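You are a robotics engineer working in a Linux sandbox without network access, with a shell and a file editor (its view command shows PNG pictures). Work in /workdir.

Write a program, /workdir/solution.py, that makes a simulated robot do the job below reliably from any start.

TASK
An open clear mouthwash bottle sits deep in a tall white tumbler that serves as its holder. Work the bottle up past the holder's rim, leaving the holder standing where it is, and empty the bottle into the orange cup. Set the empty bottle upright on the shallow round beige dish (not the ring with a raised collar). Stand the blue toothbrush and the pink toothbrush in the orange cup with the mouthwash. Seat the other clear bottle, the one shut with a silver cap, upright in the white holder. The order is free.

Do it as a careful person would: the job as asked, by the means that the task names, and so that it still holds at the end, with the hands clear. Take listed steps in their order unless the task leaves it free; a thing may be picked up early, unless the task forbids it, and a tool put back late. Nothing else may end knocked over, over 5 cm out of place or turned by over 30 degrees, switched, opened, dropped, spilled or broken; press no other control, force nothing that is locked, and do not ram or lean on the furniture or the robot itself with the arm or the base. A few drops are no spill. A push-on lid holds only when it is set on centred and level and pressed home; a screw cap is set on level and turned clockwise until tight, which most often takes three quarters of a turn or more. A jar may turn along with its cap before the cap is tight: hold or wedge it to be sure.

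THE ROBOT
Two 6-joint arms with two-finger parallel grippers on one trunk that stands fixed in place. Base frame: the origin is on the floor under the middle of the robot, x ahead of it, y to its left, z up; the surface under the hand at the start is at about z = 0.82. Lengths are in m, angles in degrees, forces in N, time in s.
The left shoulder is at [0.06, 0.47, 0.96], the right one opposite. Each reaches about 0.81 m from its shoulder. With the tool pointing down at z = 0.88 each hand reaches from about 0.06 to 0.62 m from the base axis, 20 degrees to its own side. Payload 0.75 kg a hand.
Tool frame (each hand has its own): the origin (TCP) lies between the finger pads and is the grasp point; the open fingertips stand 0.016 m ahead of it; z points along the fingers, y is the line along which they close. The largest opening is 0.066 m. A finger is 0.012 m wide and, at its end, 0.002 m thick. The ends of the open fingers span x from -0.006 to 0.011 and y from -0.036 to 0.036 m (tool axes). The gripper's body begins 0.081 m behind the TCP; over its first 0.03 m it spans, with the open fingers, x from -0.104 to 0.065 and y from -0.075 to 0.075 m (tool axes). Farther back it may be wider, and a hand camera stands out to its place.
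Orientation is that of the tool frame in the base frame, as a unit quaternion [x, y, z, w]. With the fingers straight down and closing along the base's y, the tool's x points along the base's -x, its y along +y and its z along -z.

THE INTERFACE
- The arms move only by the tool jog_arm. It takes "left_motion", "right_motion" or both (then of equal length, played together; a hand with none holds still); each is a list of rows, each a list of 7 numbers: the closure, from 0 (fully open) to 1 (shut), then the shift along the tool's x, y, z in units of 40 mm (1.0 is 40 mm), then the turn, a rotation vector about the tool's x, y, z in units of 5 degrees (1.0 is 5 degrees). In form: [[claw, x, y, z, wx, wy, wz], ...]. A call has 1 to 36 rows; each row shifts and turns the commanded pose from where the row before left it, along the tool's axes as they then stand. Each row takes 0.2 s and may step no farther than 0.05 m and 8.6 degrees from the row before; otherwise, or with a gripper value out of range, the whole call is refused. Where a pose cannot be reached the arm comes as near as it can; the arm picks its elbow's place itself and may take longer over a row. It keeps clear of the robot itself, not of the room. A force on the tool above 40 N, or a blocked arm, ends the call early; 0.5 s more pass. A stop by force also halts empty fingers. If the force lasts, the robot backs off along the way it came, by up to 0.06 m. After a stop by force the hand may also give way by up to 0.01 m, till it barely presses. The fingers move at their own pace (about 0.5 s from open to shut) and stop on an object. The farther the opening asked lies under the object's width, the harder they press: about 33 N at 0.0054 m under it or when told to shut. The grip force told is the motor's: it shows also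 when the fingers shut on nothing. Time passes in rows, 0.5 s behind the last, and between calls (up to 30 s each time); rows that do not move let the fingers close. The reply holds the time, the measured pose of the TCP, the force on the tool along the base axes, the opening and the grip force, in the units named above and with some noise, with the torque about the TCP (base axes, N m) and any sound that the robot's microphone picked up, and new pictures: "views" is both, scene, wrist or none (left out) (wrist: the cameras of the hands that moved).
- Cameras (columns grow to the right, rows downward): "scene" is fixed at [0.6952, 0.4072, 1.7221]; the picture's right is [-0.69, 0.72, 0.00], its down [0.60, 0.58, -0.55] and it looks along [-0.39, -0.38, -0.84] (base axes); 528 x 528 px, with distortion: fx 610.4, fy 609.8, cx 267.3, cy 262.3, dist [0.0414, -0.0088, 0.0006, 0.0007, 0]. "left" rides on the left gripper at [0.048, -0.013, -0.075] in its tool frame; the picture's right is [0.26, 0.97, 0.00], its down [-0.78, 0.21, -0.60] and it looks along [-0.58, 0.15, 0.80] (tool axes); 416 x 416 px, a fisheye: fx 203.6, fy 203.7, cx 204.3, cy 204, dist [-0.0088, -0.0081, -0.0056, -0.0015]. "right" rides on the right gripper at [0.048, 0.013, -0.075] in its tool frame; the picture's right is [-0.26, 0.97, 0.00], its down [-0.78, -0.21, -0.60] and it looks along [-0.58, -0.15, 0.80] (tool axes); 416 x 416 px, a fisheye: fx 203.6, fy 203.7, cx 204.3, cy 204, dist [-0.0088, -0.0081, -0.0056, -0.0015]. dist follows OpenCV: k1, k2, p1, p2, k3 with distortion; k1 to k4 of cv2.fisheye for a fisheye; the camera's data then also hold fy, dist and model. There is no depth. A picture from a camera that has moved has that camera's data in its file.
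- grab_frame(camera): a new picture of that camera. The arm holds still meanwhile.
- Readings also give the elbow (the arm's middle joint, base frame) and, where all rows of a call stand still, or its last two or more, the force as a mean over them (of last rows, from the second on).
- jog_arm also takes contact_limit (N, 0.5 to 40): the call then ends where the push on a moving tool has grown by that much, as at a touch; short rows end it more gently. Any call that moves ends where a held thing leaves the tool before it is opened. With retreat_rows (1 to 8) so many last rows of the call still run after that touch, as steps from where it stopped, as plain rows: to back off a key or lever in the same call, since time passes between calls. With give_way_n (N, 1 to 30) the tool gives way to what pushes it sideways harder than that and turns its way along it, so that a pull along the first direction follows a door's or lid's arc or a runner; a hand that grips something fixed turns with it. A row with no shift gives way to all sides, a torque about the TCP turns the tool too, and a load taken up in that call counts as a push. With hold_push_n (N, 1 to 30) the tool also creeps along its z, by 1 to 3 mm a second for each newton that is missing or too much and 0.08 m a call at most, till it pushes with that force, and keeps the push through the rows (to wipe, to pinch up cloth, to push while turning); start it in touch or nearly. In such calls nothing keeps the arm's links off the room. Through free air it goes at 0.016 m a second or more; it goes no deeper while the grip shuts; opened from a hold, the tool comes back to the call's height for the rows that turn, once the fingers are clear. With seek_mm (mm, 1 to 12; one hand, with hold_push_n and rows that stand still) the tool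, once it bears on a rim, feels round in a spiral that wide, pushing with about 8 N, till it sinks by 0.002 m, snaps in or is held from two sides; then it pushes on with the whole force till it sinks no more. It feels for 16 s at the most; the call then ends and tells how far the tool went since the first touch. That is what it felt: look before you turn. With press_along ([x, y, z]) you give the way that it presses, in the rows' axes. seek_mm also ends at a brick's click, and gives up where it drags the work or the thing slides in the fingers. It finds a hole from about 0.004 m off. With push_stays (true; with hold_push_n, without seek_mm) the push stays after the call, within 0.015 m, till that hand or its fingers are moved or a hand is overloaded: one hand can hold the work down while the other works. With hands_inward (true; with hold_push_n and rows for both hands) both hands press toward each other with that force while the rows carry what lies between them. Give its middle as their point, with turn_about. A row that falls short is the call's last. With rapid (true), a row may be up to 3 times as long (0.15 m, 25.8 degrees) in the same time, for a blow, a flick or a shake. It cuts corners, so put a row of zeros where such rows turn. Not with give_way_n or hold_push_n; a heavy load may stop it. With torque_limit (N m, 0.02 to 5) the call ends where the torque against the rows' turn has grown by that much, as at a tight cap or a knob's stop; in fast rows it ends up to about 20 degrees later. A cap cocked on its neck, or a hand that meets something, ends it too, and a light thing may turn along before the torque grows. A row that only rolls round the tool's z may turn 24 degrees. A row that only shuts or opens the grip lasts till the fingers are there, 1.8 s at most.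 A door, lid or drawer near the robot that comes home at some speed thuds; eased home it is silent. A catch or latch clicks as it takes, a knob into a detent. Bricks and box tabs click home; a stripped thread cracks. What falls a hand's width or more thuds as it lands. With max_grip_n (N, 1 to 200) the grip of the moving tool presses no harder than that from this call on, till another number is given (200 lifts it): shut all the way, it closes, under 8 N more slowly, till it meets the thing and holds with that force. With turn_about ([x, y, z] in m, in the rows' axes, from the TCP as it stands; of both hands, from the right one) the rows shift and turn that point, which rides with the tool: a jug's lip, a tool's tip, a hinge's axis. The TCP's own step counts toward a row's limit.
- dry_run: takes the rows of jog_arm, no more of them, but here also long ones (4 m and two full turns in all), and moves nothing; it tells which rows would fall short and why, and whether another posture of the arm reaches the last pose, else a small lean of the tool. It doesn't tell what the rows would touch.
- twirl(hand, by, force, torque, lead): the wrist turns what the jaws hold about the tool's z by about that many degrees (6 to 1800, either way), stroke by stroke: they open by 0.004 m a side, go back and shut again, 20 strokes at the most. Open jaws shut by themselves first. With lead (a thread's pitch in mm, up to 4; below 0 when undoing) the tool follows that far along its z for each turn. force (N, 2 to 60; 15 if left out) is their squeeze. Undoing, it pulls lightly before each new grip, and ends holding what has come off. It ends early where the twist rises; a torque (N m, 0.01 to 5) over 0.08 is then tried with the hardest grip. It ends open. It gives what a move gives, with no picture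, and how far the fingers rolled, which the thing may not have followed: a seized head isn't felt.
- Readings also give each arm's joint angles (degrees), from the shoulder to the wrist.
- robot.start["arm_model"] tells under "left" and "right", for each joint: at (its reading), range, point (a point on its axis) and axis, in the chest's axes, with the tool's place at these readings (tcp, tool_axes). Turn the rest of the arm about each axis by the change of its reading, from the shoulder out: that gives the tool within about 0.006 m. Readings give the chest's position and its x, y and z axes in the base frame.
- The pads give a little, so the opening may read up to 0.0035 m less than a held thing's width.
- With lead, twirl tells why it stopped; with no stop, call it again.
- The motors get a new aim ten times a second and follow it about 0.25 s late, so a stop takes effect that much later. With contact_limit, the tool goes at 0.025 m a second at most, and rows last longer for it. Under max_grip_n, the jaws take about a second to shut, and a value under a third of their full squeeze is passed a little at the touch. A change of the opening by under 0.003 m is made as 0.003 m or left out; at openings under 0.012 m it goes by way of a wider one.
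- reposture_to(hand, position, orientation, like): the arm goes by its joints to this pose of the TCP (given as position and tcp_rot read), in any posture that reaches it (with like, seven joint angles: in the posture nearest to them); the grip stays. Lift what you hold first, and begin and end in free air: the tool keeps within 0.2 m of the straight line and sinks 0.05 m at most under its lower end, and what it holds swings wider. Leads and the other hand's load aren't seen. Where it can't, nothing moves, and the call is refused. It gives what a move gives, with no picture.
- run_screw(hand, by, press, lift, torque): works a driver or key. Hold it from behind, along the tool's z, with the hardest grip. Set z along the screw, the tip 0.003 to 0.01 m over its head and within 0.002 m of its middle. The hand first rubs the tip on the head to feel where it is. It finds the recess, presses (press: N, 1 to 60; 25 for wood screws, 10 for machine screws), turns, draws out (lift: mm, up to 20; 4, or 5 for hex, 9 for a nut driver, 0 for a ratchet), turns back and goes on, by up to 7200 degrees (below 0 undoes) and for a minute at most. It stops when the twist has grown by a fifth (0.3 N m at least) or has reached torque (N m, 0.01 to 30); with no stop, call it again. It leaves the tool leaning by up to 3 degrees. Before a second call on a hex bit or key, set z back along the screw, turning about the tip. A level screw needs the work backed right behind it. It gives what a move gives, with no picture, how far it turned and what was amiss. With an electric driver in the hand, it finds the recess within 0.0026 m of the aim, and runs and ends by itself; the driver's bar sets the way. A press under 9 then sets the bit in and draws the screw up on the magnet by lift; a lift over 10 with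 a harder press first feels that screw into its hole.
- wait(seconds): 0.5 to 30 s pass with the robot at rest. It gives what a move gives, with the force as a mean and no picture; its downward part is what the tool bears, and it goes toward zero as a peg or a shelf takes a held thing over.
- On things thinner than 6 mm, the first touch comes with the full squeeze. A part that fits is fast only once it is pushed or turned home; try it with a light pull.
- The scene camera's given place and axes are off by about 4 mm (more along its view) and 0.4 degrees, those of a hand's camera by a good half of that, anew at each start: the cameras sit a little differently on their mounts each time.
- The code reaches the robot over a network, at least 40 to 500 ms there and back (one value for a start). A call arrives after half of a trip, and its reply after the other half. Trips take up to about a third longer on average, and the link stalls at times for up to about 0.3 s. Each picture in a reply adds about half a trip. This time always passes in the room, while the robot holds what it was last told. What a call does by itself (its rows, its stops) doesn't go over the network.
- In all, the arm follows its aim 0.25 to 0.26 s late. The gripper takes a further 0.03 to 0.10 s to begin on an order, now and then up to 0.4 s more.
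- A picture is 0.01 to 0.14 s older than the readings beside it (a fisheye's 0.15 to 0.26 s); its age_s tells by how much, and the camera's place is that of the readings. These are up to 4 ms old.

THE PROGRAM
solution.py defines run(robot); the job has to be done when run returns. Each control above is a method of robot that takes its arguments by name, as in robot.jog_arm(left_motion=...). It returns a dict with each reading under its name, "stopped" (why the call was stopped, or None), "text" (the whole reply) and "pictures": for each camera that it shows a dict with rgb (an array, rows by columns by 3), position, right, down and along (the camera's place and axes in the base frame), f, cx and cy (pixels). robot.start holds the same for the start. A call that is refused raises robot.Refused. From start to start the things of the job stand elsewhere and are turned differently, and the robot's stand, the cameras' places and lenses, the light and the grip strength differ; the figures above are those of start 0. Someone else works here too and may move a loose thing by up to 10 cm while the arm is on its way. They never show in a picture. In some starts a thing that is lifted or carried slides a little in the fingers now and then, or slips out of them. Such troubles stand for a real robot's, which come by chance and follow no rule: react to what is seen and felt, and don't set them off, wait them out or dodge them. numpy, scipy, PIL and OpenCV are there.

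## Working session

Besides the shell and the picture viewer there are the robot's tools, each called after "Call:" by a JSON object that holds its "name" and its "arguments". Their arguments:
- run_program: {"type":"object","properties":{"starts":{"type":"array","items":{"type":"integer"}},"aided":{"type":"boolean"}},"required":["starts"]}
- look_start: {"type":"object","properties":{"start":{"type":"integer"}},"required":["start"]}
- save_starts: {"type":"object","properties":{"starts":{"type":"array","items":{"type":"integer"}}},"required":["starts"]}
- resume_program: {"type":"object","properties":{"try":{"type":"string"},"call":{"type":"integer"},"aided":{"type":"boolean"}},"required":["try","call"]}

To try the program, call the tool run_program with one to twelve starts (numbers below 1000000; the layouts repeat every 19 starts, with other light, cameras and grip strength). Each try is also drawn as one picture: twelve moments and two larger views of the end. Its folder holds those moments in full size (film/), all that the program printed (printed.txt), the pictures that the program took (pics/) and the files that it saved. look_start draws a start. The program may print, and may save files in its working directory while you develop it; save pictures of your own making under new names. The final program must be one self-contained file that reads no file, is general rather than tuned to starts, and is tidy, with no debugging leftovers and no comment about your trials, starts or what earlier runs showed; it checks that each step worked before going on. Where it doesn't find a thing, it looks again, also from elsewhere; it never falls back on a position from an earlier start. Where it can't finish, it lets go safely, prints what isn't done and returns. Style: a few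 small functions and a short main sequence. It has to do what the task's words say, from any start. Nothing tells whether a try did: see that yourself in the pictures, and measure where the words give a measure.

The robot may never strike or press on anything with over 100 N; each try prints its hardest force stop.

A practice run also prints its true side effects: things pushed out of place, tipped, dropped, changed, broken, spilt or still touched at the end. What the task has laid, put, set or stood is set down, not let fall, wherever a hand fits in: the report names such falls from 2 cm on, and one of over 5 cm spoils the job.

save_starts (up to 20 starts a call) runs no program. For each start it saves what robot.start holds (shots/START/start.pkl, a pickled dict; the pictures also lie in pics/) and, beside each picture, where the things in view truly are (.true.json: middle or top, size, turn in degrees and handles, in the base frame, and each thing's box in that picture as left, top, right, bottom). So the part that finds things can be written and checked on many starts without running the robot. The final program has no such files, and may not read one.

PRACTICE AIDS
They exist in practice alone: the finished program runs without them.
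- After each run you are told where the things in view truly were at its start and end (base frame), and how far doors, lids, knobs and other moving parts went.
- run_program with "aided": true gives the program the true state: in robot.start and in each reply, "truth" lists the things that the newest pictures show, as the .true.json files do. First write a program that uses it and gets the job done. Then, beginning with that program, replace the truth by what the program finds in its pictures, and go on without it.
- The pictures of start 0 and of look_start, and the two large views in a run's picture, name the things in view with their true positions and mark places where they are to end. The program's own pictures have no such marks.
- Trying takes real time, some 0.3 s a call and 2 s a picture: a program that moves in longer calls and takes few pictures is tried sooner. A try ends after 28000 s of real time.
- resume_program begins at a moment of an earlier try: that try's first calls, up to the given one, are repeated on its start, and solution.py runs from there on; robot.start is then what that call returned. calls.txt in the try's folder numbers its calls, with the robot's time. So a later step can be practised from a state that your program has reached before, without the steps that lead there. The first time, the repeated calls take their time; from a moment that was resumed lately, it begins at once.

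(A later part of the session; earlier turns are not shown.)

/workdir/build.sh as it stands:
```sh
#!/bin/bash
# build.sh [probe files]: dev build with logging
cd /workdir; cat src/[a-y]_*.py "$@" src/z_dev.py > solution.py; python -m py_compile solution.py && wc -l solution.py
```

```bash
cd /workdir && cat src/e_job.py src/z_dev.py
```

```text
# ---------------------------------------------------------------- keeping track

# Looks over the table, as (x and y looked at, distance, pitch, swing, roll).
SURVEY = {"right": [((0.24, -0.4), 0.44, 85, 0, 0), ((0.36, -0.3), 0.42, 75, 25, 0),
                    ((0.25, -0.22), 0.44, 85, -15, 0), ((0.37, -0.06), 0.40, 75, 0, -45)],
          "left": [((0.35, 0.22), 0.38, 80, 0, 0), ((0.37, 0.02), 0.38, 75, 0, 45)]}
SLANTED = {"right": [((0.37, -0.08), 0.33, 70, -35, 0), ((0.37, -0.04), 0.32, 55, 20, 40),
                     ((0.36, 0.0), 0.34, 45, -10, -40)],
           "left": [((0.37, 0.0), 0.32, 55, -20, -40), ((0.37, 0.02), 0.32, 65, 35, 0)]}
FLOOR = {"table": 0.0, "dish": 0.004, "holder": 0.005}
CALLED = {"cup": "the orange cup", "holder": "the white holder", "dish": "the beige dish",
          "bottle": "the open bottle", "capped": "the capped bottle"}


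class Bench:
    """The robot, its errors, and what is known of the things on the table."""

    def __init__(self, robot):
        self.robot = robot
        self.errors = {camera: np.zeros(len(size)) for camera, size in ERROR_SIZE.items()}
        self.right, self.left = Arm(robot, "right", self.errors), Arm(robot, "left", self.errors)
        self.feet, self.stands_on, self.brushes_in_cup = {}, {"bottle": "holder"}, {}
        self.calibrated = self.poured = False

    def foot(self, name):
        if name not in self.feet:
            raise Trouble(f"{CALLED[name]} is not to be seen")
        return self.feet[name]

    def see(self, view, name):
        """Measure a thing anew where it was last seen; a faint outline counts only if it hasn't moved."""
        before = self.foot(name)
        found = sight(view, name, before)
        if found.support < (0.35 if np.linalg.norm(found.foot - before) < 0.004 else SEEN):
            raise Trouble(f"{CALLED[name]} is not where it should be")
        self.feet[name] = np.r_[found.foot[:2], before[2]]

    def stand(self, name, foot):
        """Note where a bottle stands, and on what."""
        place = next((place for place, reach in (("holder", 0.016), ("dish", 0.022))
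                      if np.linalg.norm((foot - self.feet[place])[:2]) < reach), "table")
        self.feet[name], self.stands_on[name] = np.r_[foot[:2], TABLE + FLOOR[place]], place

    def obstacles(self, *but):
        return {name: foot for name, foot in self.feet.items() if name not in but}


def look_at(arm, place, *how):
    arm.travel(viewpoint(arm.side, np.r_[place[:2], TABLE + 0.04], *how))
    return arm.look()


def survey(bench, *tours):
    """Pictures of the table from the scene camera and both hands, which end parked."""
    for arm in (bench.left, bench.right):
        arm.travel(PARKED)
    views = [View(bench.robot.grab_frame(camera="scene"), "scene", bench.errors)]
    for arm in (bench.left, bench.right):
        views += [look_at(arm, *look) for tour in tours for look in tour[arm.side]]
        arm.travel(PARKED)
    return views


def find_things(bench, views):
    """Find everything anew. A bottle that doesn't show is taken to be in or on what it stood in or on."""
    bench.feet = {}
    for name in ("cup", "holder", "dish"):
        foot = find(views, name, bench.feet.values())
        if foot is None:
            raise Trouble(f"{CALLED[name]} is not to be seen")
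        bench.feet[name] = foot
    for name in ("capped", "bottle"):
        foot = find(views, name, bench.obstacles("holder", "dish").values(), TABLE + 0.002)
        last = bench.stands_on.pop(name, None)
        if foot is not None or last in bench.feet:
            bench.stand(name, bench.feet[last] if foot is None else foot)


def let_go(bench):
    """Bring both hands up empty; what they hold goes back where it was."""
    for arm in (bench.left, bench.right):
        arm.back_off()
        if arm.held_width:
            arm.put_back()
            arm.back_off()


def look_round(bench):
    let_go(bench)
    views = survey(bench, SURVEY, SLANTED)
    if not bench.calibrated:
        calibrate(views, bench.errors)
        for arm in (bench.left, bench.right):
            arm.aim = arm.joints
        bench.calibrated = True
    find_things(bench, views)


# ---------------------------------------------------------------- the steps

GRIP_HEIGHT = {"bottle": 0.133, "capped": 0.118}
GRIP_WIDTH = {"bottle": 0.0215, "capped": 0.0265, "body": 0.045, "brush": 0.008}


def home_in(bench, name, heights, pitch):
    """Come down over a thing in stages, measuring it anew at each."""
    for height in heights:
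        bench.right.move(over(bench.foot(name) + height * UP, pitch), step=0.015)
        bench.right.settle(0.004)
        bench.see(bench.right.look(), name)


def lift(bench, name, pitch):
    """Take a bottle by its top and draw it straight up."""
    arm, in_holder = bench.right, bench.stands_on[name] == "holder"
    guide, height = ("holder", GRIP_HEIGHT[name] + FLOOR["holder"]) if in_holder else (name, GRIP_HEIGHT[name])
    arm.travel(posture("right", over(bench.foot(guide) + (height + 0.12) * UP, pitch)))
    home_in(bench, guide, (height + 0.12, height + 0.06), pitch)
    grasp = over(bench.foot(guide) + height * UP, pitch)
    arm.move(raised(grasp, 0.025), grasp, step=0.01)
    arm.settle()
    if not arm.grip(GRIP_WIDTH[name]):  # the fingertips may have caught the shoulder
        arm.release(0.3)
        arm.move(raised(grasp, 0.003))
        if not arm.grip(GRIP_WIDTH[name]):
            raise Trouble(f"{CALLED[name]} is not in the fingers")
    arm.move(raised(grasp, 0.03), step=0.006)
    if in_holder:
        bench.see(arm.look(), "holder")
    arm.move(raised(grasp, 0.14), step=0.012)


def carry(bench, name, place):
    """Stand a bottle on the dish or in the holder."""
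    arm, height = bench.right, FLOOR[place] + GRIP_HEIGHT[name]
    if any(other != name and on == place for other, on in bench.stands_on.items()):
        raise Trouble(f"{CALLED[place]} is not free")
    pitch = carrying_pitch(bench.foot(name) + height * UP, bench.foot(place) + height * UP)
    lift(bench, name, pitch)
    home_in(bench, place, (height + 0.14, height + (0.115 if place == "holder" else 0.045)), pitch)
    arm.touch_down(over(bench.foot(place) + height * UP, pitch), 0.015)
    arm.release()
    bench.stand(name, bench.foot(place))
    arm.move(raised(arm.target, 0.03), raised(arm.target, 0.12), step=0.014)
    bench.see(arm.look(), name)


def take_from_side(bench):
    arm = bench.right
    arm.travel(posture("right", over(bench.foot("bottle") + 0.23 * UP, 60)))
    bench.see(arm.look(), "bottle")
    heading, path = best_side_grasp(bench.foot("bottle"), bench.obstacles("bottle", "dish"))
    _, behind, grasp, lifted = side_grasp(bench.foot("bottle"), heading)
    arm.travel(path[0])
    arm.move(behind)
    arm.settle()
    arm.move(grasp, step=0.01)
    arm.settle()
    if not arm.grip(GRIP_WIDTH["body"]):
        raise Trouble("the open bottle is not in the fingers")
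    arm.move(lifted, step=0.012)


def tip_over_cup(bench):
    """Pour while the left hand, which looks on from the side, sees the cup in its place."""
    arm, cup, feet = bench.right, bench.foot("cup"), bench.obstacles("bottle", "dish")
    poses = pouring(cup, *cheapest(pours_from(arm.aim, cup, pour_options(feet)), "pour"))
    arm.move(poses[0], step=0.015)
    seen = sight(bench.left.look(), "cup", cup)
    if seen.support < SEEN or np.linalg.norm(seen.foot - cup) > 0.01:
        raise Trouble("the orange cup is not where it should be")
    path = joint_path("right", poses, arm.aim)
    try:
        for part in np.split(path, [16, 26, 34, 42, 52]):
            arm.follow(part)
            arm.settle(0.004)
        bench.robot.wait(seconds=3)
    finally:
        arm.follow(path[np.abs(path - arm.aim).sum(axis=1).argmin()::-2])


def leave_on_dish(bench):
    """Set the bottle that is held from the side down on the dish."""
    arm = bench.right
    try:
        arm.travel(posture("right", over(bench.foot("dish") + [-0.09, 0.08, 0.26], 60)))
        bench.see(arm.look(), "dish")
    except Trouble:
        find_things(bench, survey(bench, SURVEY))
    bench.stand("bottle", bench.foot("dish"))
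    heading, path = cheapest(side_grasps(bench.foot("bottle"), bench.obstacles("bottle", "dish")), "set the bottle down")
    arm.travel(path[-1])
    arm.touch_down(side_grasp(bench.foot("bottle"), heading)[2], 0.015)
    arm.release()
    behind = drawn_back(arm.target, 0.06)
    arm.move(behind, raised(behind, 0.165), step=0.013)
    arm.travel(posture("right", over(bench.foot("bottle") + 0.23 * UP, 60)))
    bench.see(arm.look(), "bottle")


def pour(bench):
    if bench.stands_on.get("bottle") == "holder":
        raise Trouble("the open bottle is still in the holder")
    bench.left.travel(posture("left", (bench.foot("cup") + [0, 0.33, 0.26], facing(-90, 55))))
    take_from_side(bench)
    tip_over_cup(bench)
    leave_on_dish(bench)
    bench.right.travel(PARKED)
    view = look_at(bench.left, bench.foot("cup"), 0.3, 80)
    bench.see(view, "cup")
    if not holds_liquid(view, bench.foot("cup")):
        raise Trouble("there is no mouthwash in the cup")
    bench.poured = True


def brush_grasp(view, colour):
    found = find_lying_brush(view, colour)
    if found is None:
        raise Trouble(f"the {colour} toothbrush is not to be seen")
    return posed(found[0], facing(heading_of(-found[1]), BRUSH_PITCH), BRUSH_END)


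def pick_brush(arm, colour):
    grasp = brush_grasp(look_at(arm, *SURVEY["left"][0]), colour)
    for _ in range(3):
        arm.travel(posture("left", raised(grasp, 0.09)))
        before, grasp = grasp, brush_grasp(arm.look(), colour)
        if np.linalg.norm(grasp[0] - before[0]) < 0.015:
            break
    arm.closure = 0.5
    arm.touch_down(grasp, 0.008, step=0.002)
    arm.move(raised(arm.target, 0.0012))
    if not arm.grip(GRIP_WIDTH["brush"]):
        raise Trouble(f"the {colour} toothbrush is not in the fingers")
    arm.move(raised(grasp, 0.03), raised(grasp, 0.24), step=0.015)


def stand_brush(bench, colour):
    arm = bench.left
    bench.right.travel(PARKED)
    heading, aside, path = best_insertion(bench.obstacles("dish"), bench.brushes_in_cup.values())
    pick_brush(arm, colour)
    arm.travel(path[0])
    bench.see(arm.look(), "cup")
    _, high, rim, low = brush_insertion(bench.foot("cup"), heading, aside)
    arm.move(high, rim)
    arm.settle()
    arm.move(low, step=0.01)
    arm.release(0.65)
    arm.move(drawn_back(low, 0.05), step=0.01)
    arm.closure = 0.0
    arm.move(raised(arm.target, 0.13))
    view = arm.look()
    bench.see(view, "cup")
    shafts = {each: find_standing_brush(view, each, bench.foot("cup")) for each in (*bench.brushes_in_cup, colour)}
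    bench.brushes_in_cup = {each: shaft for each, shaft in shafts.items() if shaft is not None}
    if colour not in bench.brushes_in_cup:
        raise Trouble(f"the {colour} toothbrush is not standing in the cup")


def still_to_do(bench):
    """The parts of the job that are not done, each with the step that does it."""
    if bench.stands_on.get("bottle") != "dish":
        yield "set the open bottle on the dish", partial(carry, bench, "bottle", "dish")
    if bench.stands_on.get("capped") != "holder":
        yield "seat the capped bottle in the holder", partial(carry, bench, "capped", "holder")
    if not bench.poured:
        yield "empty the open bottle into the cup", partial(pour, bench)
    for colour in ("blue", "pink"):
        if colour not in bench.brushes_in_cup:
            yield f"stand the {colour} toothbrush in the cup", partial(stand_brush, bench, colour)


def worked(step):
    try:
        step()
        return True
    except Trouble as trouble:
        print(f"Trouble: {trouble}.")
        return False


def run(robot):
    bench, failures, in_order = Bench(robot), Counter(), False
    for _ in range(25):
        if not in_order and not any(worked(partial(look_round, bench)) for _ in range(3)):
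            break
        what, step = next((todo for todo in still_to_do(bench) if failures[todo[0]] < 3), (None, None))
        if step is None:
            break
        in_order = worked(step)
        failures[what] += not in_order
    worked(partial(let_go, bench))
    for arm in (bench.left, bench.right):
        worked(partial(arm.travel, PARKED))
    for what, _ in still_to_do(bench):
        print(f"Not done: {what}.")


import pickle, traceback
np.set_printoptions(precision=2, suppress=True, linewidth=200)


class Logged:
    def __init__(self, robot):
        self._r, self.start, self.Refused, self.log = robot, robot.start, robot.Refused, []

    def __getattr__(self, name):
        def call(**k):
            try:
                r = getattr(self._r, name)(**k)
            except self._r.Refused as e:
                print('refused', name, e)
                self.log.append((name, k, str(e)))
                raise
            self.log.append((name, k, r))
            return r
        return call


_run = run
W = [None]
def _n(): return len(W[0].log)
_notes = []
def _say(*a): _notes.append(f"{_n()} " + " ".join(map(str, a)))
def _wrap(name, show):
    f = globals()[name]
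    def g(*a, **k):
        r = f(*a, **k); _say(show(a, r)); return r
    globals()[name] = g
_wrap('sight', lambda a, r: f'{a[0].camera[0]} {a[1]} {((r.foot - a[2]) * 1000).round(1)} s{r.support:.2f}')
_wrap('find', lambda a, r: f'find {a[1]} {r if r is None else (r[:2] * 1000).round()}')
_wrap('holds_liquid', lambda a, r: f'liquid {r}')
def _after(name):
    f = getattr(Arm, name)
    def g(self, *a, **k):
        r = f(self, *a, **k); _say(name, self.width, ((self.pose[0] - (a[0] if name == 'touch_down' else self.target)[0]) * 1000).round(1)); return r
    setattr(Arm, name, g)
_after('grip'); _after('release'); _after('touch_down')
_print = print
def print(*a):
    _say(*a); _print(_n(), *a)


def run(robot):
    w = W[0] = Logged(robot)
    try:
        _run(w)
    except Exception:
        print(traceback.format_exc()[-500:])
    pickle.dump((robot.start, w.log), open('log.pkl', 'wb'))
    open('notes.txt', 'w').write('\n'.join(_notes) + '\n')
```

```bash
cd /workdir && sed -i 's/\[-0.09, 0.08, 0.26\]/[-0.15, 0.02, 0.26]/' src/e_job.py && ./build.sh && cat smoke.py && cat cal.py && time python smoke.py 0 1 2 3 4 5 6 7 8 9 10 11 12 13 14 15 16 17 18 2>&1 | tail -30
```

```text
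1140 solution.py
import fake, sys, os, numpy as np, dev
m=fake.load(); os.chdir('/tmp')
for n in map(int,sys.argv[1:]):
    T=dev.feet(n); f=fake.Fake(m,n)
    m.calibrate=lambda *a:None; m.find=lambda v,name,*a:T.get(name); m.sight=lambda v,name,foot,*a:m.Sighting(v,name,foot,.9,None); m.holds_liquid=lambda *a:True
    m.find_lying_brush=lambda v,c:(T['holder']+[-.06+.1*(c=='pink'),.25,.005],np.array([0,1.,0]))
    m.find_standing_brush=lambda v,c,cup:np.array([.017,.017,.008])+np.outer(np.linspace(0,.145,30),[-.4,-.4,.82])
    if not hasattr(m,'g0'): m.g0=m.Arm.grip
    def grip(a,w): f.held=w; return m.g0(a,w)
    def sd(a,p,*r,**k): a.move(m.raised(p,.03)); a.move(m.raised(p,-.012)); a.move(p)
    m.Arm.grip=grip; m.Arm.touch_down=sd; m.FRICTION[:]=0; m.SAG_PER_NM[:]=0
    m.run(f); print(n,f.n,end='; ',flush=True)
"""errors of a run, cached"""
import glob,os,pickle,dev,numpy as np
def errors(m,d):
    f=d+'/err.pkl'
    if not os.path.exists(f):
        s,L=pickle.load(open(d+'/log.pkl','rb')); e=dev.zero(m); m.calibrate(dev.views(m,L[:25],e),e); pickle.dump(e,open(f,'wb'))
    return pickle.load(open(f,'rb'))
def load(m,pat):
    for d in sorted(glob.glob(f'/workdir/runs/{pat}')):
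        if os.path.exists(d+'/log.pkl'): yield d,pickle.load(open(d+'/log.pkl','rb'))[1],errors(m,d)
def true(L,i,name):
    for n,k,r in L[:i][::-1]:
        for t in (r.get('truth',[]) if isinstance(r,dict) else []):
            if t['name']==name and 'centre' in t and 'size' in t: return t
0 142; 1 142; 2 142; 3 142; 4 142; 5 142; 6 142; 7 142; 8 142; 9 142; 10 142; 11 142; 12 142; 13 142; 14 142; 15 142; 16 142; 17 142; 18 142; 
real	1m23.118s
user	1m21.443s
sys	0m2.887s
```

Call:
{"name": "run_program", "arguments": {"starts": [28,29,30,31,32,33,34,35], "aided": true}}

```text
start 28: the program ran to its end; ended at 657 s after 343 calls; force stops 0; side effects: none; picture: runs/011_start28/film.png
truly, at the start (base frame, m): mouthwash bottle middle [0.32, -0.07, 0.894], turned 90.0 degrees; bleed cup middle [0.308, 0.086, 0.865], turned 147.0 degrees; soil pipe dust cap middle [0.402, -0.221, 0.828], turned 44.0 degrees; toothbrush middle [0.264, 0.256, 0.825], turned 162.0 degrees; bleed cup top [0.308, 0.086, 0.824], turned 147.0 degrees; toothbrush middle [0.364, 0.256, 0.825], turned 161.0 degrees; face toner bottle middle [0.271, -0.276, 0.881], turned -76.0 degrees; lid middle [0.271, -0.276, 0.938], turned -76.0 degrees; toothbrush tumbler middle [0.32, -0.07, 0.869], turned 90.0 degrees; screwdriver switch middle [0.523, -0.161, 0.862], slid to 0.0 (shut 0.0, open 0.014); flush valve flapper middle [0.515, 0.027, 0.835], turned 120.0 degrees; cordless screwdriver middle [0.521, -0.23, 0.837], turned 90.0 degrees; toilet floor flange middle [0.535, 0.2, 0.84], turned 90.0 degrees; lid middle [0.42, -0.34, 0.828], turned 90.0 degrees
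truly, at the end (base frame, m): mouthwash bottle middle [0.406, -0.218, 0.893], turned -19.0 degrees; bleed cup middle [0.31, 0.086, 0.865], turned 149.0 degrees; soil pipe dust cap middle [0.404, -0.22, 0.828], turned 44.0 degrees; toothbrush middle [0.296, 0.069, 0.888], turned -55.0 degrees; bleed cup top [0.31, 0.086, 0.824], turned 149.0 degrees; toothbrush middle [0.332, 0.085, 0.888], turned 45.0 degrees; face toner bottle middle [0.319, -0.069, 0.886], turned -61.0 degrees; sealant pot middle [0.52, 0.48, 0.84], turned 90.0 degrees; detail scrubbing brush middle [0.501, -0.48, 0.827], turned 95.0 degrees; battery pack middle [0.53, 0.35, 0.851], turned 90.0 degrees; lid middle [0.42, -0.34, 0.828], turned 90.0 degrees; new tap cartridge middle [0.58, -0.46, 0.848], turned 90.0 degrees; moisture meter switch middle [0.593, 0.541, 0.854], slid to 0.0 (shut 0.0, open 0.014); cistern fill nozzle middle [0.56, -0.57, 0.841], turned 90.0 degrees; damp timber batten middle [0.505, 0.61, 0.832], turned 90.0 degrees; battery pack middle [0.62, 0.4, 0.851], turned 90.0 degrees
truly, parts that move: screwdriver switch slides from 0 (shut) to 14 (open) mm: 0 at the start, 0 to 0 on the way, 0 at the end; hose clip band slides from -37 (shut) to 37 (open) mm: 0 at the start, 0 to 0 on the way, 0 at the end; moisture meter switch slides from 0 (shut) to 14 (open) mm: 0 at the start, 0 to 0 on the way, 0 at the end; silicone dispenser plunger slides from 0 (shut) to 16 (open) mm: -0 at the start, -0 to -0 on the way, -0 at the end
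99 refused reposture_to it found no way there; nothing moved
119 Trouble: there is no mouthwash in the cup.
169 refused reposture_to it found no way there; nothing moved
190 Trouble: there is no mouthwash in the cup.
239 refused reposture_to it found no way there; nothing moved
259 Trouble: there is no mouthwash in the cup.
343 Not done: empty the open bottle into the cup.

start 29: the program ran to its end; ended at 457 s after 271 calls; force stops 0; side effects: mouthwash tipped; picture: runs/011_start29/film.png
truly, at the start (base frame, m): mouthwash bottle middle [0.32, -0.12, 0.894], turned 90.0 degrees; bleed cup middle [0.382, -0.005, 0.865], turned 75.0 degrees; soil pipe dust cap middle [0.298, -0.261, 0.828], turned -38.0 degrees; toothbrush middle [0.264, 0.207, 0.825], turned 162.0 degrees; bleed cup top [0.382, -0.005, 0.824], turned 75.0 degrees; toothbrush middle [0.364, 0.207, 0.825], turned 161.0 degrees; face toner bottle middle [0.245, -0.406, 0.881], turned 167.0 degrees; tumbler top [0.32, -0.12, 0.825], turned 90.0 degrees; lid middle [0.245, -0.406, 0.938], turned 167.0 degrees; toothbrush tumbler middle [0.32, -0.12, 0.869], turned 90.0 degrees; screwdriver switch middle [0.523, -0.21, 0.862], slid to 0.0 (shut 0.0, open 0.014); lid middle [0.42, -0.39, 0.828], turned 90.0 degrees; cordless screwdriver middle [0.521, -0.28, 0.837], turned 90.0 degrees; flush valve flapper middle [0.515, -0.023, 0.835], turned 120.0 degrees; toilet floor flange middle [0.535, 0.15, 0.84], turned 90.0 degrees; copper press joint middle [0.6, 0.04, 0.833], turned -90.0 degrees
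truly, at the end (base frame, m): mouthwash bottle middle [0.32, -0.2, 0.885], turned 94.0 degrees; bleed cup middle [0.383, -0.008, 0.865], turned 75.0 degrees; soil pipe dust cap middle [0.298, -0.261, 0.828], turned -38.0 degrees; toothbrush middle [0.372, -0.025, 0.889], turned -79.0 degrees; bleed cup top [0.383, -0.008, 0.824], turned 75.0 degrees; toothbrush middle [0.386, -0.029, 0.89], turned -61.0 degrees; face toner bottle middle [0.319, -0.115, 0.886], turned -152.0 degrees; lid middle [0.42, -0.39, 0.828], turned 90.0 degrees; detail scrubbing brush middle [0.501, -0.53, 0.827], turned 95.0 degrees; new tap cartridge middle [0.58, -0.51, 0.848], turned 90.0 degrees; battery pack middle [0.53, 0.3, 0.851], turned 90.0 degrees; hose clip band middle [0.619, -0.42, 0.847], slid to 0.0 (shut -0.037, open 0.037); battery pack middle [0.62, 0.35, 0.851], turned 90.0 degrees; cistern fill nozzle middle [0.56, -0.62, 0.841], turned 90.0 degrees; clipped hose coupling middle [0.646, -0.42, 0.841], turned -90.0 degrees; cordless screwdriver middle [0.521, -0.28, 0.837], turned 90.0 degrees
truly, parts that move: screwdriver switch slides from 0 (shut) to 14 (open) mm: 0 at the start, 0 to 0 on the way, 0 at the end; hose clip band slides from -37 (shut) to 37 (open) mm: 0 at the start, 0 to 0 on the way, 0 at the end; moisture meter switch slides from 0 (shut) to 14 (open) mm: 0 at the start, 0 to 0 on the way, 0 at the end; silicone dispenser plunger slides from 0 (shut) to 16 (open) mm: -0 at the start, -0 to -0 on the way, -0 at the end
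64 Trouble: the right arm was stopped: stopped in row 7 (right hand): the held thing left the tool; the commanded pose is now the measured one.
122 Trouble: the open bottle is not where it should be.
155 Trouble: the open bottle is not where it should be.
189 Trouble: the open bottle is not where it should be.
271 Not done: empty the open bottle into the cup.

start 30: the program ran to its end; ended at 630 s after 342 calls; force stops 0; side effects: none; picture: runs/011_start30/film.png
truly, at the start (base frame, m): mouthwash bottle middle [0.32, -0.12, 0.894], turned 90.0 degrees; bleed cup middle [0.342, 0.021, 0.865], turned 34.0 degrees; soil pipe dust cap middle [0.306, -0.26, 0.828], turned -4.0 degrees; toothbrush middle [0.264, 0.206, 0.825], turned 162.0 degrees; bleed cup top [0.342, 0.021, 0.824], turned 34.0 degrees; toothbrush middle [0.364, 0.206, 0.825], turned 161.0 degrees; face toner bottle middle [0.348, -0.374, 0.881], turned 152.0 degrees; tumbler top [0.32, -0.12, 0.825], turned 90.0 degrees; lid middle [0.348, -0.374, 0.938], turned 152.0 degrees; toothbrush tumbler middle [0.32, -0.12, 0.869], turned 90.0 degrees; sponge middle [0.37, 0.65, 0.836]; screwdriver switch middle [0.523, -0.211, 0.862], slid to 0.0 (shut 0.0, open 0.014); sealant pot middle [0.52, 0.43, 0.84], turned 90.0 degrees; damp timber batten middle [0.505, 0.56, 0.832], turned 90.0 degrees; lid middle [0.42, -0.39, 0.828], turned 90.0 degrees; cordless screwdriver middle [0.521, -0.28, 0.837], turned 90.0 degrees
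truly, at the end (base frame, m): mouthwash bottle middle [0.312, -0.26, 0.893], turned 14.0 degrees; bleed cup middle [0.342, 0.02, 0.865], turned 33.0 degrees; soil pipe dust cap middle [0.31, -0.258, 0.828], turned -4.0 degrees; toothbrush middle [0.327, 0.003, 0.888], turned -50.0 degrees; bleed cup top [0.342, 0.02, 0.824], turned 33.0 degrees; toothbrush middle [0.339, -0.001, 0.888], turned -56.0 degrees; face toner bottle middle [0.318, -0.118, 0.886], turned -174.0 degrees; tumbler top [0.319, -0.119, 0.825], turned 90.0 degrees; lid middle [0.42, -0.39, 0.828], turned 90.0 degrees; sealant pot middle [0.52, 0.43, 0.84], turned 90.0 degrees; detail scrubbing brush middle [0.501, -0.53, 0.827], turned 95.0 degrees; damp timber batten middle [0.505, 0.56, 0.832], turned 90.0 degrees; moisture meter switch middle [0.593, 0.491, 0.854], slid to 0.0 (shut 0.0, open 0.014); new tap cartridge middle [0.58, -0.51, 0.848], turned 90.0 degrees; silicone dispenser plunger middle [0.7, 0.66, 1.088], slid to -0.0 (shut 0.0, open 0.016); battery pack middle [0.53, 0.3, 0.851], turned 90.0 degrees
truly, parts that move: screwdriver switch slides from 0 (shut) to 14 (open) mm: 0 at the start, 0 to 0 on the way, 0 at the end; moisture meter switch slides from 0 (shut) to 14 (open) mm: 0 at the start, 0 to 0 on the way, 0 at the end; silicone dispenser plunger slides from 0 (shut) to 16 (open) mm: -0 at the start, -0 to -0 on the way, -0 at the end; hose clip band slides from -37 (shut) to 37 (open) mm: 0 at the start, 0 to 0 on the way, 0 at the end
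99 refused reposture_to it found no way there; nothing moved
116 Trouble: there is no mouthwash in the cup.
165 refused reposture_to it found no way there; nothing moved
186 Trouble: there is no mouthwash in the cup.
237 refused reposture_to it found no way there; nothing moved
258 Trouble: there is no mouthwash in the cup.
342 Not done: empty the open bottle into the cup.

start 31: the program ran to its end; ended at 651 s after 347 calls; force stops 0; side effects: none; picture: runs/011_start31/film.png
truly, at the start (base frame, m): mouthwash bottle middle [0.32, -0.02, 0.894], turned 90.0 degrees; bleed cup middle [0.288, 0.083, 0.865], turned -16.0 degrees; soil pipe dust cap middle [0.38, -0.165, 0.828], turned -87.0 degrees; toothbrush middle [0.264, 0.306, 0.825], turned 162.0 degrees; bleed cup top [0.288, 0.083, 0.824], turned -16.0 degrees; toothbrush middle [0.364, 0.306, 0.825], turned 161.0 degrees; face toner bottle middle [0.27, -0.123, 0.881], turned 10.0 degrees; tumbler top [0.32, -0.02, 0.825], turned 90.0 degrees; lid middle [0.27, -0.123, 0.938], turned 10.0 degrees; toothbrush tumbler middle [0.32, -0.02, 0.869], turned 90.0 degrees; screwdriver switch middle [0.523, -0.111, 0.862], slid to 0.0 (shut 0.0, open 0.014); cordless screwdriver middle [0.521, -0.18, 0.837], turned 90.0 degrees; lid middle [0.42, -0.29, 0.828], turned 90.0 degrees; flush valve flapper middle [0.515, 0.077, 0.835], turned 120.0 degrees; toilet floor flange middle [0.535, 0.25, 0.84], turned 90.0 degrees
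truly, at the end (base frame, m): mouthwash bottle middle [0.387, -0.162, 0.893], turned -18.0 degrees; bleed cup middle [0.289, 0.08, 0.865], turned -14.0 degrees; soil pipe dust cap middle [0.381, -0.164, 0.828], turned -87.0 degrees; toothbrush middle [0.279, 0.061, 0.888], turned -57.0 degrees; bleed cup top [0.289, 0.08, 0.824], turned -14.0 degrees; toothbrush middle [0.27, 0.069, 0.889], turned -93.0 degrees; face toner bottle middle [0.321, -0.017, 0.886], turned 11.0 degrees; tumbler top [0.32, -0.018, 0.825], turned 90.0 degrees; battery pack middle [0.53, 0.4, 0.851], turned 90.0 degrees; detail scrubbing brush middle [0.501, -0.43, 0.827], turned 95.0 degrees; cistern fill nozzle middle [0.56, -0.52, 0.841], turned 90.0 degrees; new tap cartridge middle [0.58, -0.41, 0.848], turned 90.0 degrees; lid middle [0.42, -0.29, 0.828], turned 90.0 degrees; shower rose middle [0.56, -0.605, 0.84], turned 90.0 degrees; battery pack middle [0.62, 0.35, 0.851], turned 90.0 degrees; hose clip band middle [0.618, -0.32, 0.847], slid to 0.0 (shut -0.037, open 0.037)
truly, parts that move: screwdriver switch slides from 0 (shut) to 14 (open) mm: 0 at the start, 0 to 0 on the way, 0 at the end; hose clip band slides from -37 (shut) to 37 (open) mm: 0 at the start, 0 to 0 on the way, 0 at the end; moisture meter switch slides from 0 (shut) to 14 (open) mm: 0 at the start, 0 to 0 on the way, 0 at the end
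103 refused reposture_to it found no way there; nothing moved
125 Trouble: there is no mouthwash in the cup.
175 refused reposture_to it found no way there; nothing moved
195 Trouble: there is no mouthwash in the cup.
244 refused reposture_to it found no way there; nothing moved
265 Trouble: there is no mouthwash in the cup.
347 Not done: empty the open bottle into the cup.

start 32: the program ran to its end; ended at 719 s after 346 calls; force stops 0; side effects: none; picture: runs/011_start32/film.png
truly, at the start (base frame, m): mouthwash bottle middle [0.37, -0.07, 0.894], turned 90.0 degrees; bleed cup middle [0.437, 0.083, 0.865], turned -6.0 degrees; soil pipe dust cap middle [0.352, -0.181, 0.828], turned -85.0 degrees; toothbrush middle [0.314, 0.257, 0.825], turned 162.0 degrees; bleed cup top [0.437, 0.083, 0.824], turned -6.0 degrees; toothbrush middle [0.414, 0.257, 0.825], turned 161.0 degrees; face toner bottle middle [0.27, -0.296, 0.881], turned 84.0 degrees; lid middle [0.27, -0.296, 0.938], turned 84.0 degrees; toothbrush tumbler middle [0.37, -0.07, 0.869], turned 90.0 degrees; screwdriver switch middle [0.573, -0.16, 0.862], slid to 0.0 (shut 0.0, open 0.014); flush valve flapper middle [0.565, 0.027, 0.835], turned 120.0 degrees; lid middle [0.47, -0.34, 0.828], turned 90.0 degrees
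truly, at the end (base frame, m): mouthwash bottle middle [0.358, -0.178, 0.893], turned 20.0 degrees; bleed cup middle [0.437, 0.083, 0.865], turned -6.0 degrees; soil pipe dust cap middle [0.354, -0.179, 0.828], turned -85.0 degrees; toothbrush middle [0.425, 0.065, 0.889], turned -71.0 degrees; bleed cup top [0.437, 0.083, 0.824], turned -6.0 degrees; toothbrush middle [0.438, 0.062, 0.888], turned -37.0 degrees; face toner bottle middle [0.375, -0.068, 0.886], turned 97.0 degrees; detail scrubbing brush middle [0.551, -0.48, 0.827], turned 95.0 degrees; lid middle [0.47, -0.34, 0.828], turned 90.0 degrees; battery pack middle [0.58, 0.35, 0.851], turned 90.0 degrees; damp timber batten middle [0.555, 0.61, 0.832], turned 90.0 degrees; new tap cartridge middle [0.63, -0.46, 0.848], turned 90.0 degrees; cistern fill nozzle middle [0.61, -0.57, 0.841], turned 90.0 degrees; battery pack middle [0.67, 0.4, 0.851], turned 90.0 degrees; moisture meter middle [0.65, 0.579, 0.834], turned -100.0 degrees; hose clip band middle [0.669, -0.37, 0.847], slid to 0.0 (shut -0.037, open 0.037)
truly, parts that move: screwdriver switch slides from 0 (shut) to 14 (open) mm: 0 at the start, 0 to 0 on the way, 0 at the end; hose clip band slides from -37 (shut) to 37 (open) mm: 0 at the start, 0 to 0 on the way, 0 at the end; moisture meter switch slides from 0 (shut) to 14 (open) mm: 0 at the start, 0 to 0 on the way, 0 at the end; silicone dispenser plunger slides from 0 (shut) to 16 (open) mm: -0 at the start, -0 to -0 on the way, -0 at the end
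102 refused reposture_to it found no way there; nothing moved
123 Trouble: there is no mouthwash in the cup.
174 refused reposture_to it found no way there; nothing moved
194 Trouble: there is no mouthwash in the cup.
243 refused reposture_to it found no way there; nothing moved
264 Trouble: there is no mouthwash in the cup.
346 Not done: empty the open bottle into the cup.

start 33: the program ran to its end; ended at 157 s after 91 calls; force stops 0; side effects: none; picture: runs/011_start33/film.png
truly, at the start (base frame, m): mouthwash bottle middle [0.32, -0.07, 0.894], turned 90.0 degrees; bleed cup middle [0.377, 0.062, 0.865], turned -4.0 degrees; soil pipe dust cap middle [0.427, -0.096, 0.828], turned -85.0 degrees; toothbrush middle [0.264, 0.256, 0.825], turned 162.0 degrees; bleed cup top [0.377, 0.062, 0.824], turned -4.0 degrees; toothbrush middle [0.364, 0.256, 0.825], turned 161.0 degrees; face toner bottle middle [0.325, -0.198, 0.881], turned 141.0 degrees; tumbler top [0.32, -0.07, 0.825], turned 90.0 degrees; lid middle [0.325, -0.198, 0.938], turned 141.0 degrees; toothbrush tumbler middle [0.32, -0.07, 0.869], turned 90.0 degrees; screwdriver switch middle [0.523, -0.161, 0.862], slid to 0.0 (shut 0.0, open 0.014); cordless screwdriver middle [0.521, -0.23, 0.837], turned 90.0 degrees; flush valve flapper middle [0.515, 0.027, 0.835], turned 120.0 degrees; lid middle [0.42, -0.34, 0.828], turned 90.0 degrees; toilet floor flange middle [0.535, 0.2, 0.84], turned 90.0 degrees
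truly, at the end (base frame, m): mouthwash bottle middle [0.32, -0.07, 0.894], turned 90.0 degrees; bleed cup middle [0.377, 0.062, 0.865], turned -4.0 degrees; soil pipe dust cap middle [0.427, -0.096, 0.828], turned -85.0 degrees; toothbrush middle [0.264, 0.256, 0.825], turned 162.0 degrees; toothbrush middle [0.364, 0.256, 0.825], turned 161.0 degrees; face toner bottle middle [0.325, -0.198, 0.881], turned 141.0 degrees; tumbler top [0.32, -0.07, 0.825], turned 90.0 degrees; sealant pot middle [0.52, 0.48, 0.84], turned 90.0 degrees; detail scrubbing brush middle [0.501, -0.48, 0.827], turned 95.0 degrees; battery pack middle [0.53, 0.35, 0.851], turned 90.0 degrees; lid middle [0.42, -0.34, 0.828], turned 90.0 degrees; moisture meter switch middle [0.593, 0.541, 0.854], slid to 0.0 (shut 0.0, open 0.014); new tap cartridge middle [0.58, -0.46, 0.848], turned 90.0 degrees; damp timber batten middle [0.505, 0.61, 0.832], turned 90.0 degrees; cistern fill nozzle middle [0.56, -0.57, 0.841], turned 90.0 degrees; lid middle [0.325, -0.198, 0.938], turned 141.0 degrees
truly, parts that move: screwdriver switch slides from 0 (shut) to 14 (open) mm: 0 at the start, 0 to 0 on the way, 0 at the end; hose clip band slides from -37 (shut) to 37 (open) mm: 0 at the start, 0 to 0 on the way, 0 at the end; moisture meter switch slides from 0 (shut) to 14 (open) mm: 0 at the start, 0 to 0 on the way, 0 at the end; silicone dispenser plunger slides from 0 (shut) to 16 (open) mm: -0 at the start, -0 to -0 on the way, -0 at the end
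29 Trouble: the pictures of the table don't agree.
58 Trouble: the pictures of the table don't agree.
87 Trouble: the pictures of the table don't agree.
91 Not done: set the open bottle on the dish.
91 Not done: seat the capped bottle in the holder.
91 Not done: empty the open bottle into the cup.
91 Not done: stand the blue toothbrush in the cup.
91 Not done: stand the pink toothbrush in the cup.

start 34: the program ran to its end; ended at 636 s after 348 calls; force stops 0; side effects: none; picture: runs/011_start34/film.png
truly, at the start (base frame, m): mouthwash bottle middle [0.32, -0.07, 0.894], turned 90.0 degrees; bleed cup middle [0.317, 0.023, 0.865], turned -92.0 degrees; soil pipe dust cap middle [0.421, -0.232, 0.828], turned -64.0 degrees; toothbrush middle [0.264, 0.257, 0.825], turned 162.0 degrees; bleed cup top [0.317, 0.023, 0.824], turned -92.0 degrees; toothbrush middle [0.364, 0.257, 0.825], turned 161.0 degrees; face toner bottle middle [0.302, -0.361, 0.881], turned -129.0 degrees; toothbrush tumbler middle [0.32, -0.07, 0.869], turned 90.0 degrees; lid middle [0.302, -0.361, 0.938], turned -129.0 degrees; screwdriver switch middle [0.523, -0.16, 0.862], slid to 0.0 (shut 0.0, open 0.014); cordless screwdriver middle [0.521, -0.23, 0.837], turned 90.0 degrees; flush valve flapper middle [0.515, 0.027, 0.835], turned 120.0 degrees; lid middle [0.42, -0.34, 0.828], turned 90.0 degrees; toilet floor flange middle [0.535, 0.2, 0.84], turned 90.0 degrees
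truly, at the end (base frame, m): mouthwash bottle middle [0.425, -0.229, 0.893], turned -53.0 degrees; bleed cup middle [0.317, 0.023, 0.865], turned -92.0 degrees; soil pipe dust cap middle [0.422, -0.231, 0.828], turned -64.0 degrees; toothbrush middle [0.303, 0.006, 0.888], turned -67.0 degrees; bleed cup top [0.317, 0.023, 0.824], turned -92.0 degrees; toothbrush middle [0.317, 0.001, 0.888], turned -23.0 degrees; face toner bottle middle [0.319, -0.068, 0.886], turned -95.0 degrees; detail scrubbing brush middle [0.501, -0.48, 0.827], turned 95.0 degrees; lid middle [0.42, -0.34, 0.828], turned 90.0 degrees; new tap cartridge middle [0.58, -0.46, 0.848], turned 90.0 degrees; battery pack middle [0.53, 0.35, 0.851], turned 90.0 degrees; cistern fill nozzle middle [0.56, -0.57, 0.841], turned 90.0 degrees; hose clip band middle [0.619, -0.37, 0.847], slid to 0.0 (shut -0.037, open 0.037); battery pack middle [0.62, 0.4, 0.851], turned 90.0 degrees; clipped hose coupling middle [0.646, -0.37, 0.841], turned -90.0 degrees; shower rose middle [0.56, -0.655, 0.84], turned 90.0 degrees
truly, parts that move: screwdriver switch slides from 0 (shut) to 14 (open) mm: 0 at the start, 0 to 0 on the way, 0 at the end; hose clip band slides from -37 (shut) to 37 (open) mm: 0 at the start, 0 to 0 on the way, 0 at the end; moisture meter switch slides from 0 (shut) to 14 (open) mm: 0 at the start, 0 to 0 on the way, 0 at the end; silicone dispenser plunger slides from 0 (shut) to 16 (open) mm: -0 at the start, -0 to -0 on the way, -0 at the end
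102 refused reposture_to it found no way there; nothing moved
123 Trouble: there is no mouthwash in the cup.
174 refused reposture_to it found no way there; nothing moved
195 Trouble: there is no mouthwash in the cup.
245 refused reposture_to it found no way there; nothing moved
266 Trouble: there is no mouthwash in the cup.
348 Not done: empty the open bottle into the cup.

start 35: the program ran to its end; ended at 661 s after 351 calls; force stops 0; side effects: none; picture: runs/011_start35/film.png
truly, at the start (base frame, m): mouthwash bottle middle [0.32, -0.02, 0.894], turned 90.0 degrees; bleed cup middle [0.386, 0.154, 0.865], turned -39.0 degrees; soil pipe dust cap middle [0.436, -0.146, 0.828], turned -177.0 degrees; toothbrush middle [0.264, 0.306, 0.825], turned 162.0 degrees; bleed cup top [0.386, 0.154, 0.824], turned -39.0 degrees; toothbrush middle [0.364, 0.306, 0.825], turned 161.0 degrees; face toner bottle middle [0.256, -0.202, 0.881], turned -43.0 degrees; tumbler top [0.32, -0.02, 0.825], turned 90.0 degrees; lid middle [0.256, -0.202, 0.938], turned -43.0 degrees; toothbrush tumbler middle [0.32, -0.02, 0.869], turned 90.0 degrees; detail scrubbing brush middle [0.501, -0.43, 0.827], turned 95.0 degrees; lid middle [0.42, -0.29, 0.828], turned 90.0 degrees; toilet floor flange middle [0.535, 0.25, 0.84], turned 90.0 degrees; flush valve flapper middle [0.515, 0.077, 0.835], turned 120.0 degrees; cistern fill nozzle middle [0.56, -0.52, 0.841], turned 90.0 degrees; new tap cartridge middle [0.58, -0.41, 0.848], turned 90.0 degrees
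truly, at the end (base frame, m): mouthwash bottle middle [0.437, -0.143, 0.893], turned -152.0 degrees; bleed cup middle [0.39, 0.155, 0.865], turned -37.0 degrees; soil pipe dust cap middle [0.436, -0.145, 0.828], turned -177.0 degrees; toothbrush middle [0.379, 0.136, 0.888], turned -40.0 degrees; bleed cup top [0.39, 0.155, 0.824], turned -37.0 degrees; toothbrush middle [0.411, 0.157, 0.889], turned 39.0 degrees; face toner bottle middle [0.321, -0.019, 0.886], turned -39.0 degrees; tumbler top [0.32, -0.02, 0.825], turned 90.0 degrees; battery pack middle [0.53, 0.4, 0.851], turned 90.0 degrees; sealant pot middle [0.52, 0.53, 0.84], turned 90.0 degrees; detail scrubbing brush middle [0.501, -0.43, 0.827], turned 95.0 degrees; cistern fill nozzle middle [0.56, -0.52, 0.841], turned 90.0 degrees; new tap cartridge middle [0.58, -0.41, 0.848], turned 90.0 degrees; battery pack middle [0.62, 0.45, 0.851], turned 90.0 degrees; moisture meter switch middle [0.593, 0.591, 0.854], slid to 0.0 (shut 0.0, open 0.014); lid middle [0.42, -0.29, 0.828], turned 90.0 degrees
truly, parts that move: hose clip band slides from -37 (shut) to 37 (open) mm: 0 at the start, 0 to 0 on the way, 0 at the end; screwdriver switch slides from 0 (shut) to 14 (open) mm: 0 at the start, 0 to 0 on the way, 0 at the end; moisture meter switch slides from 0 (shut) to 14 (open) mm: 0 at the start, 0 to 0 on the way, 0 at the end; silicone dispenser plunger slides from 0 (shut) to 16 (open) mm: -0 at the start, -0 to -0 on the way, -0 at the end
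103 refused reposture_to it found no way there; nothing moved
106 refused reposture_to it found no way there; nothing moved
125 Trouble: there is no mouthwash in the cup.
175 refused reposture_to it found no way there; nothing moved
178 refused reposture_to it found no way there; nothing moved
196 Trouble: there is no mouthwash in the cup.
247 refused reposture_to it found no way there; nothing moved
250 refused reposture_to it found no way there; nothing moved
268 Trouble: there is no mouthwash in the cup.
337 refused reposture_to it found no way there; nothing moved
351 Not done: empty the open bottle into the cup.
```

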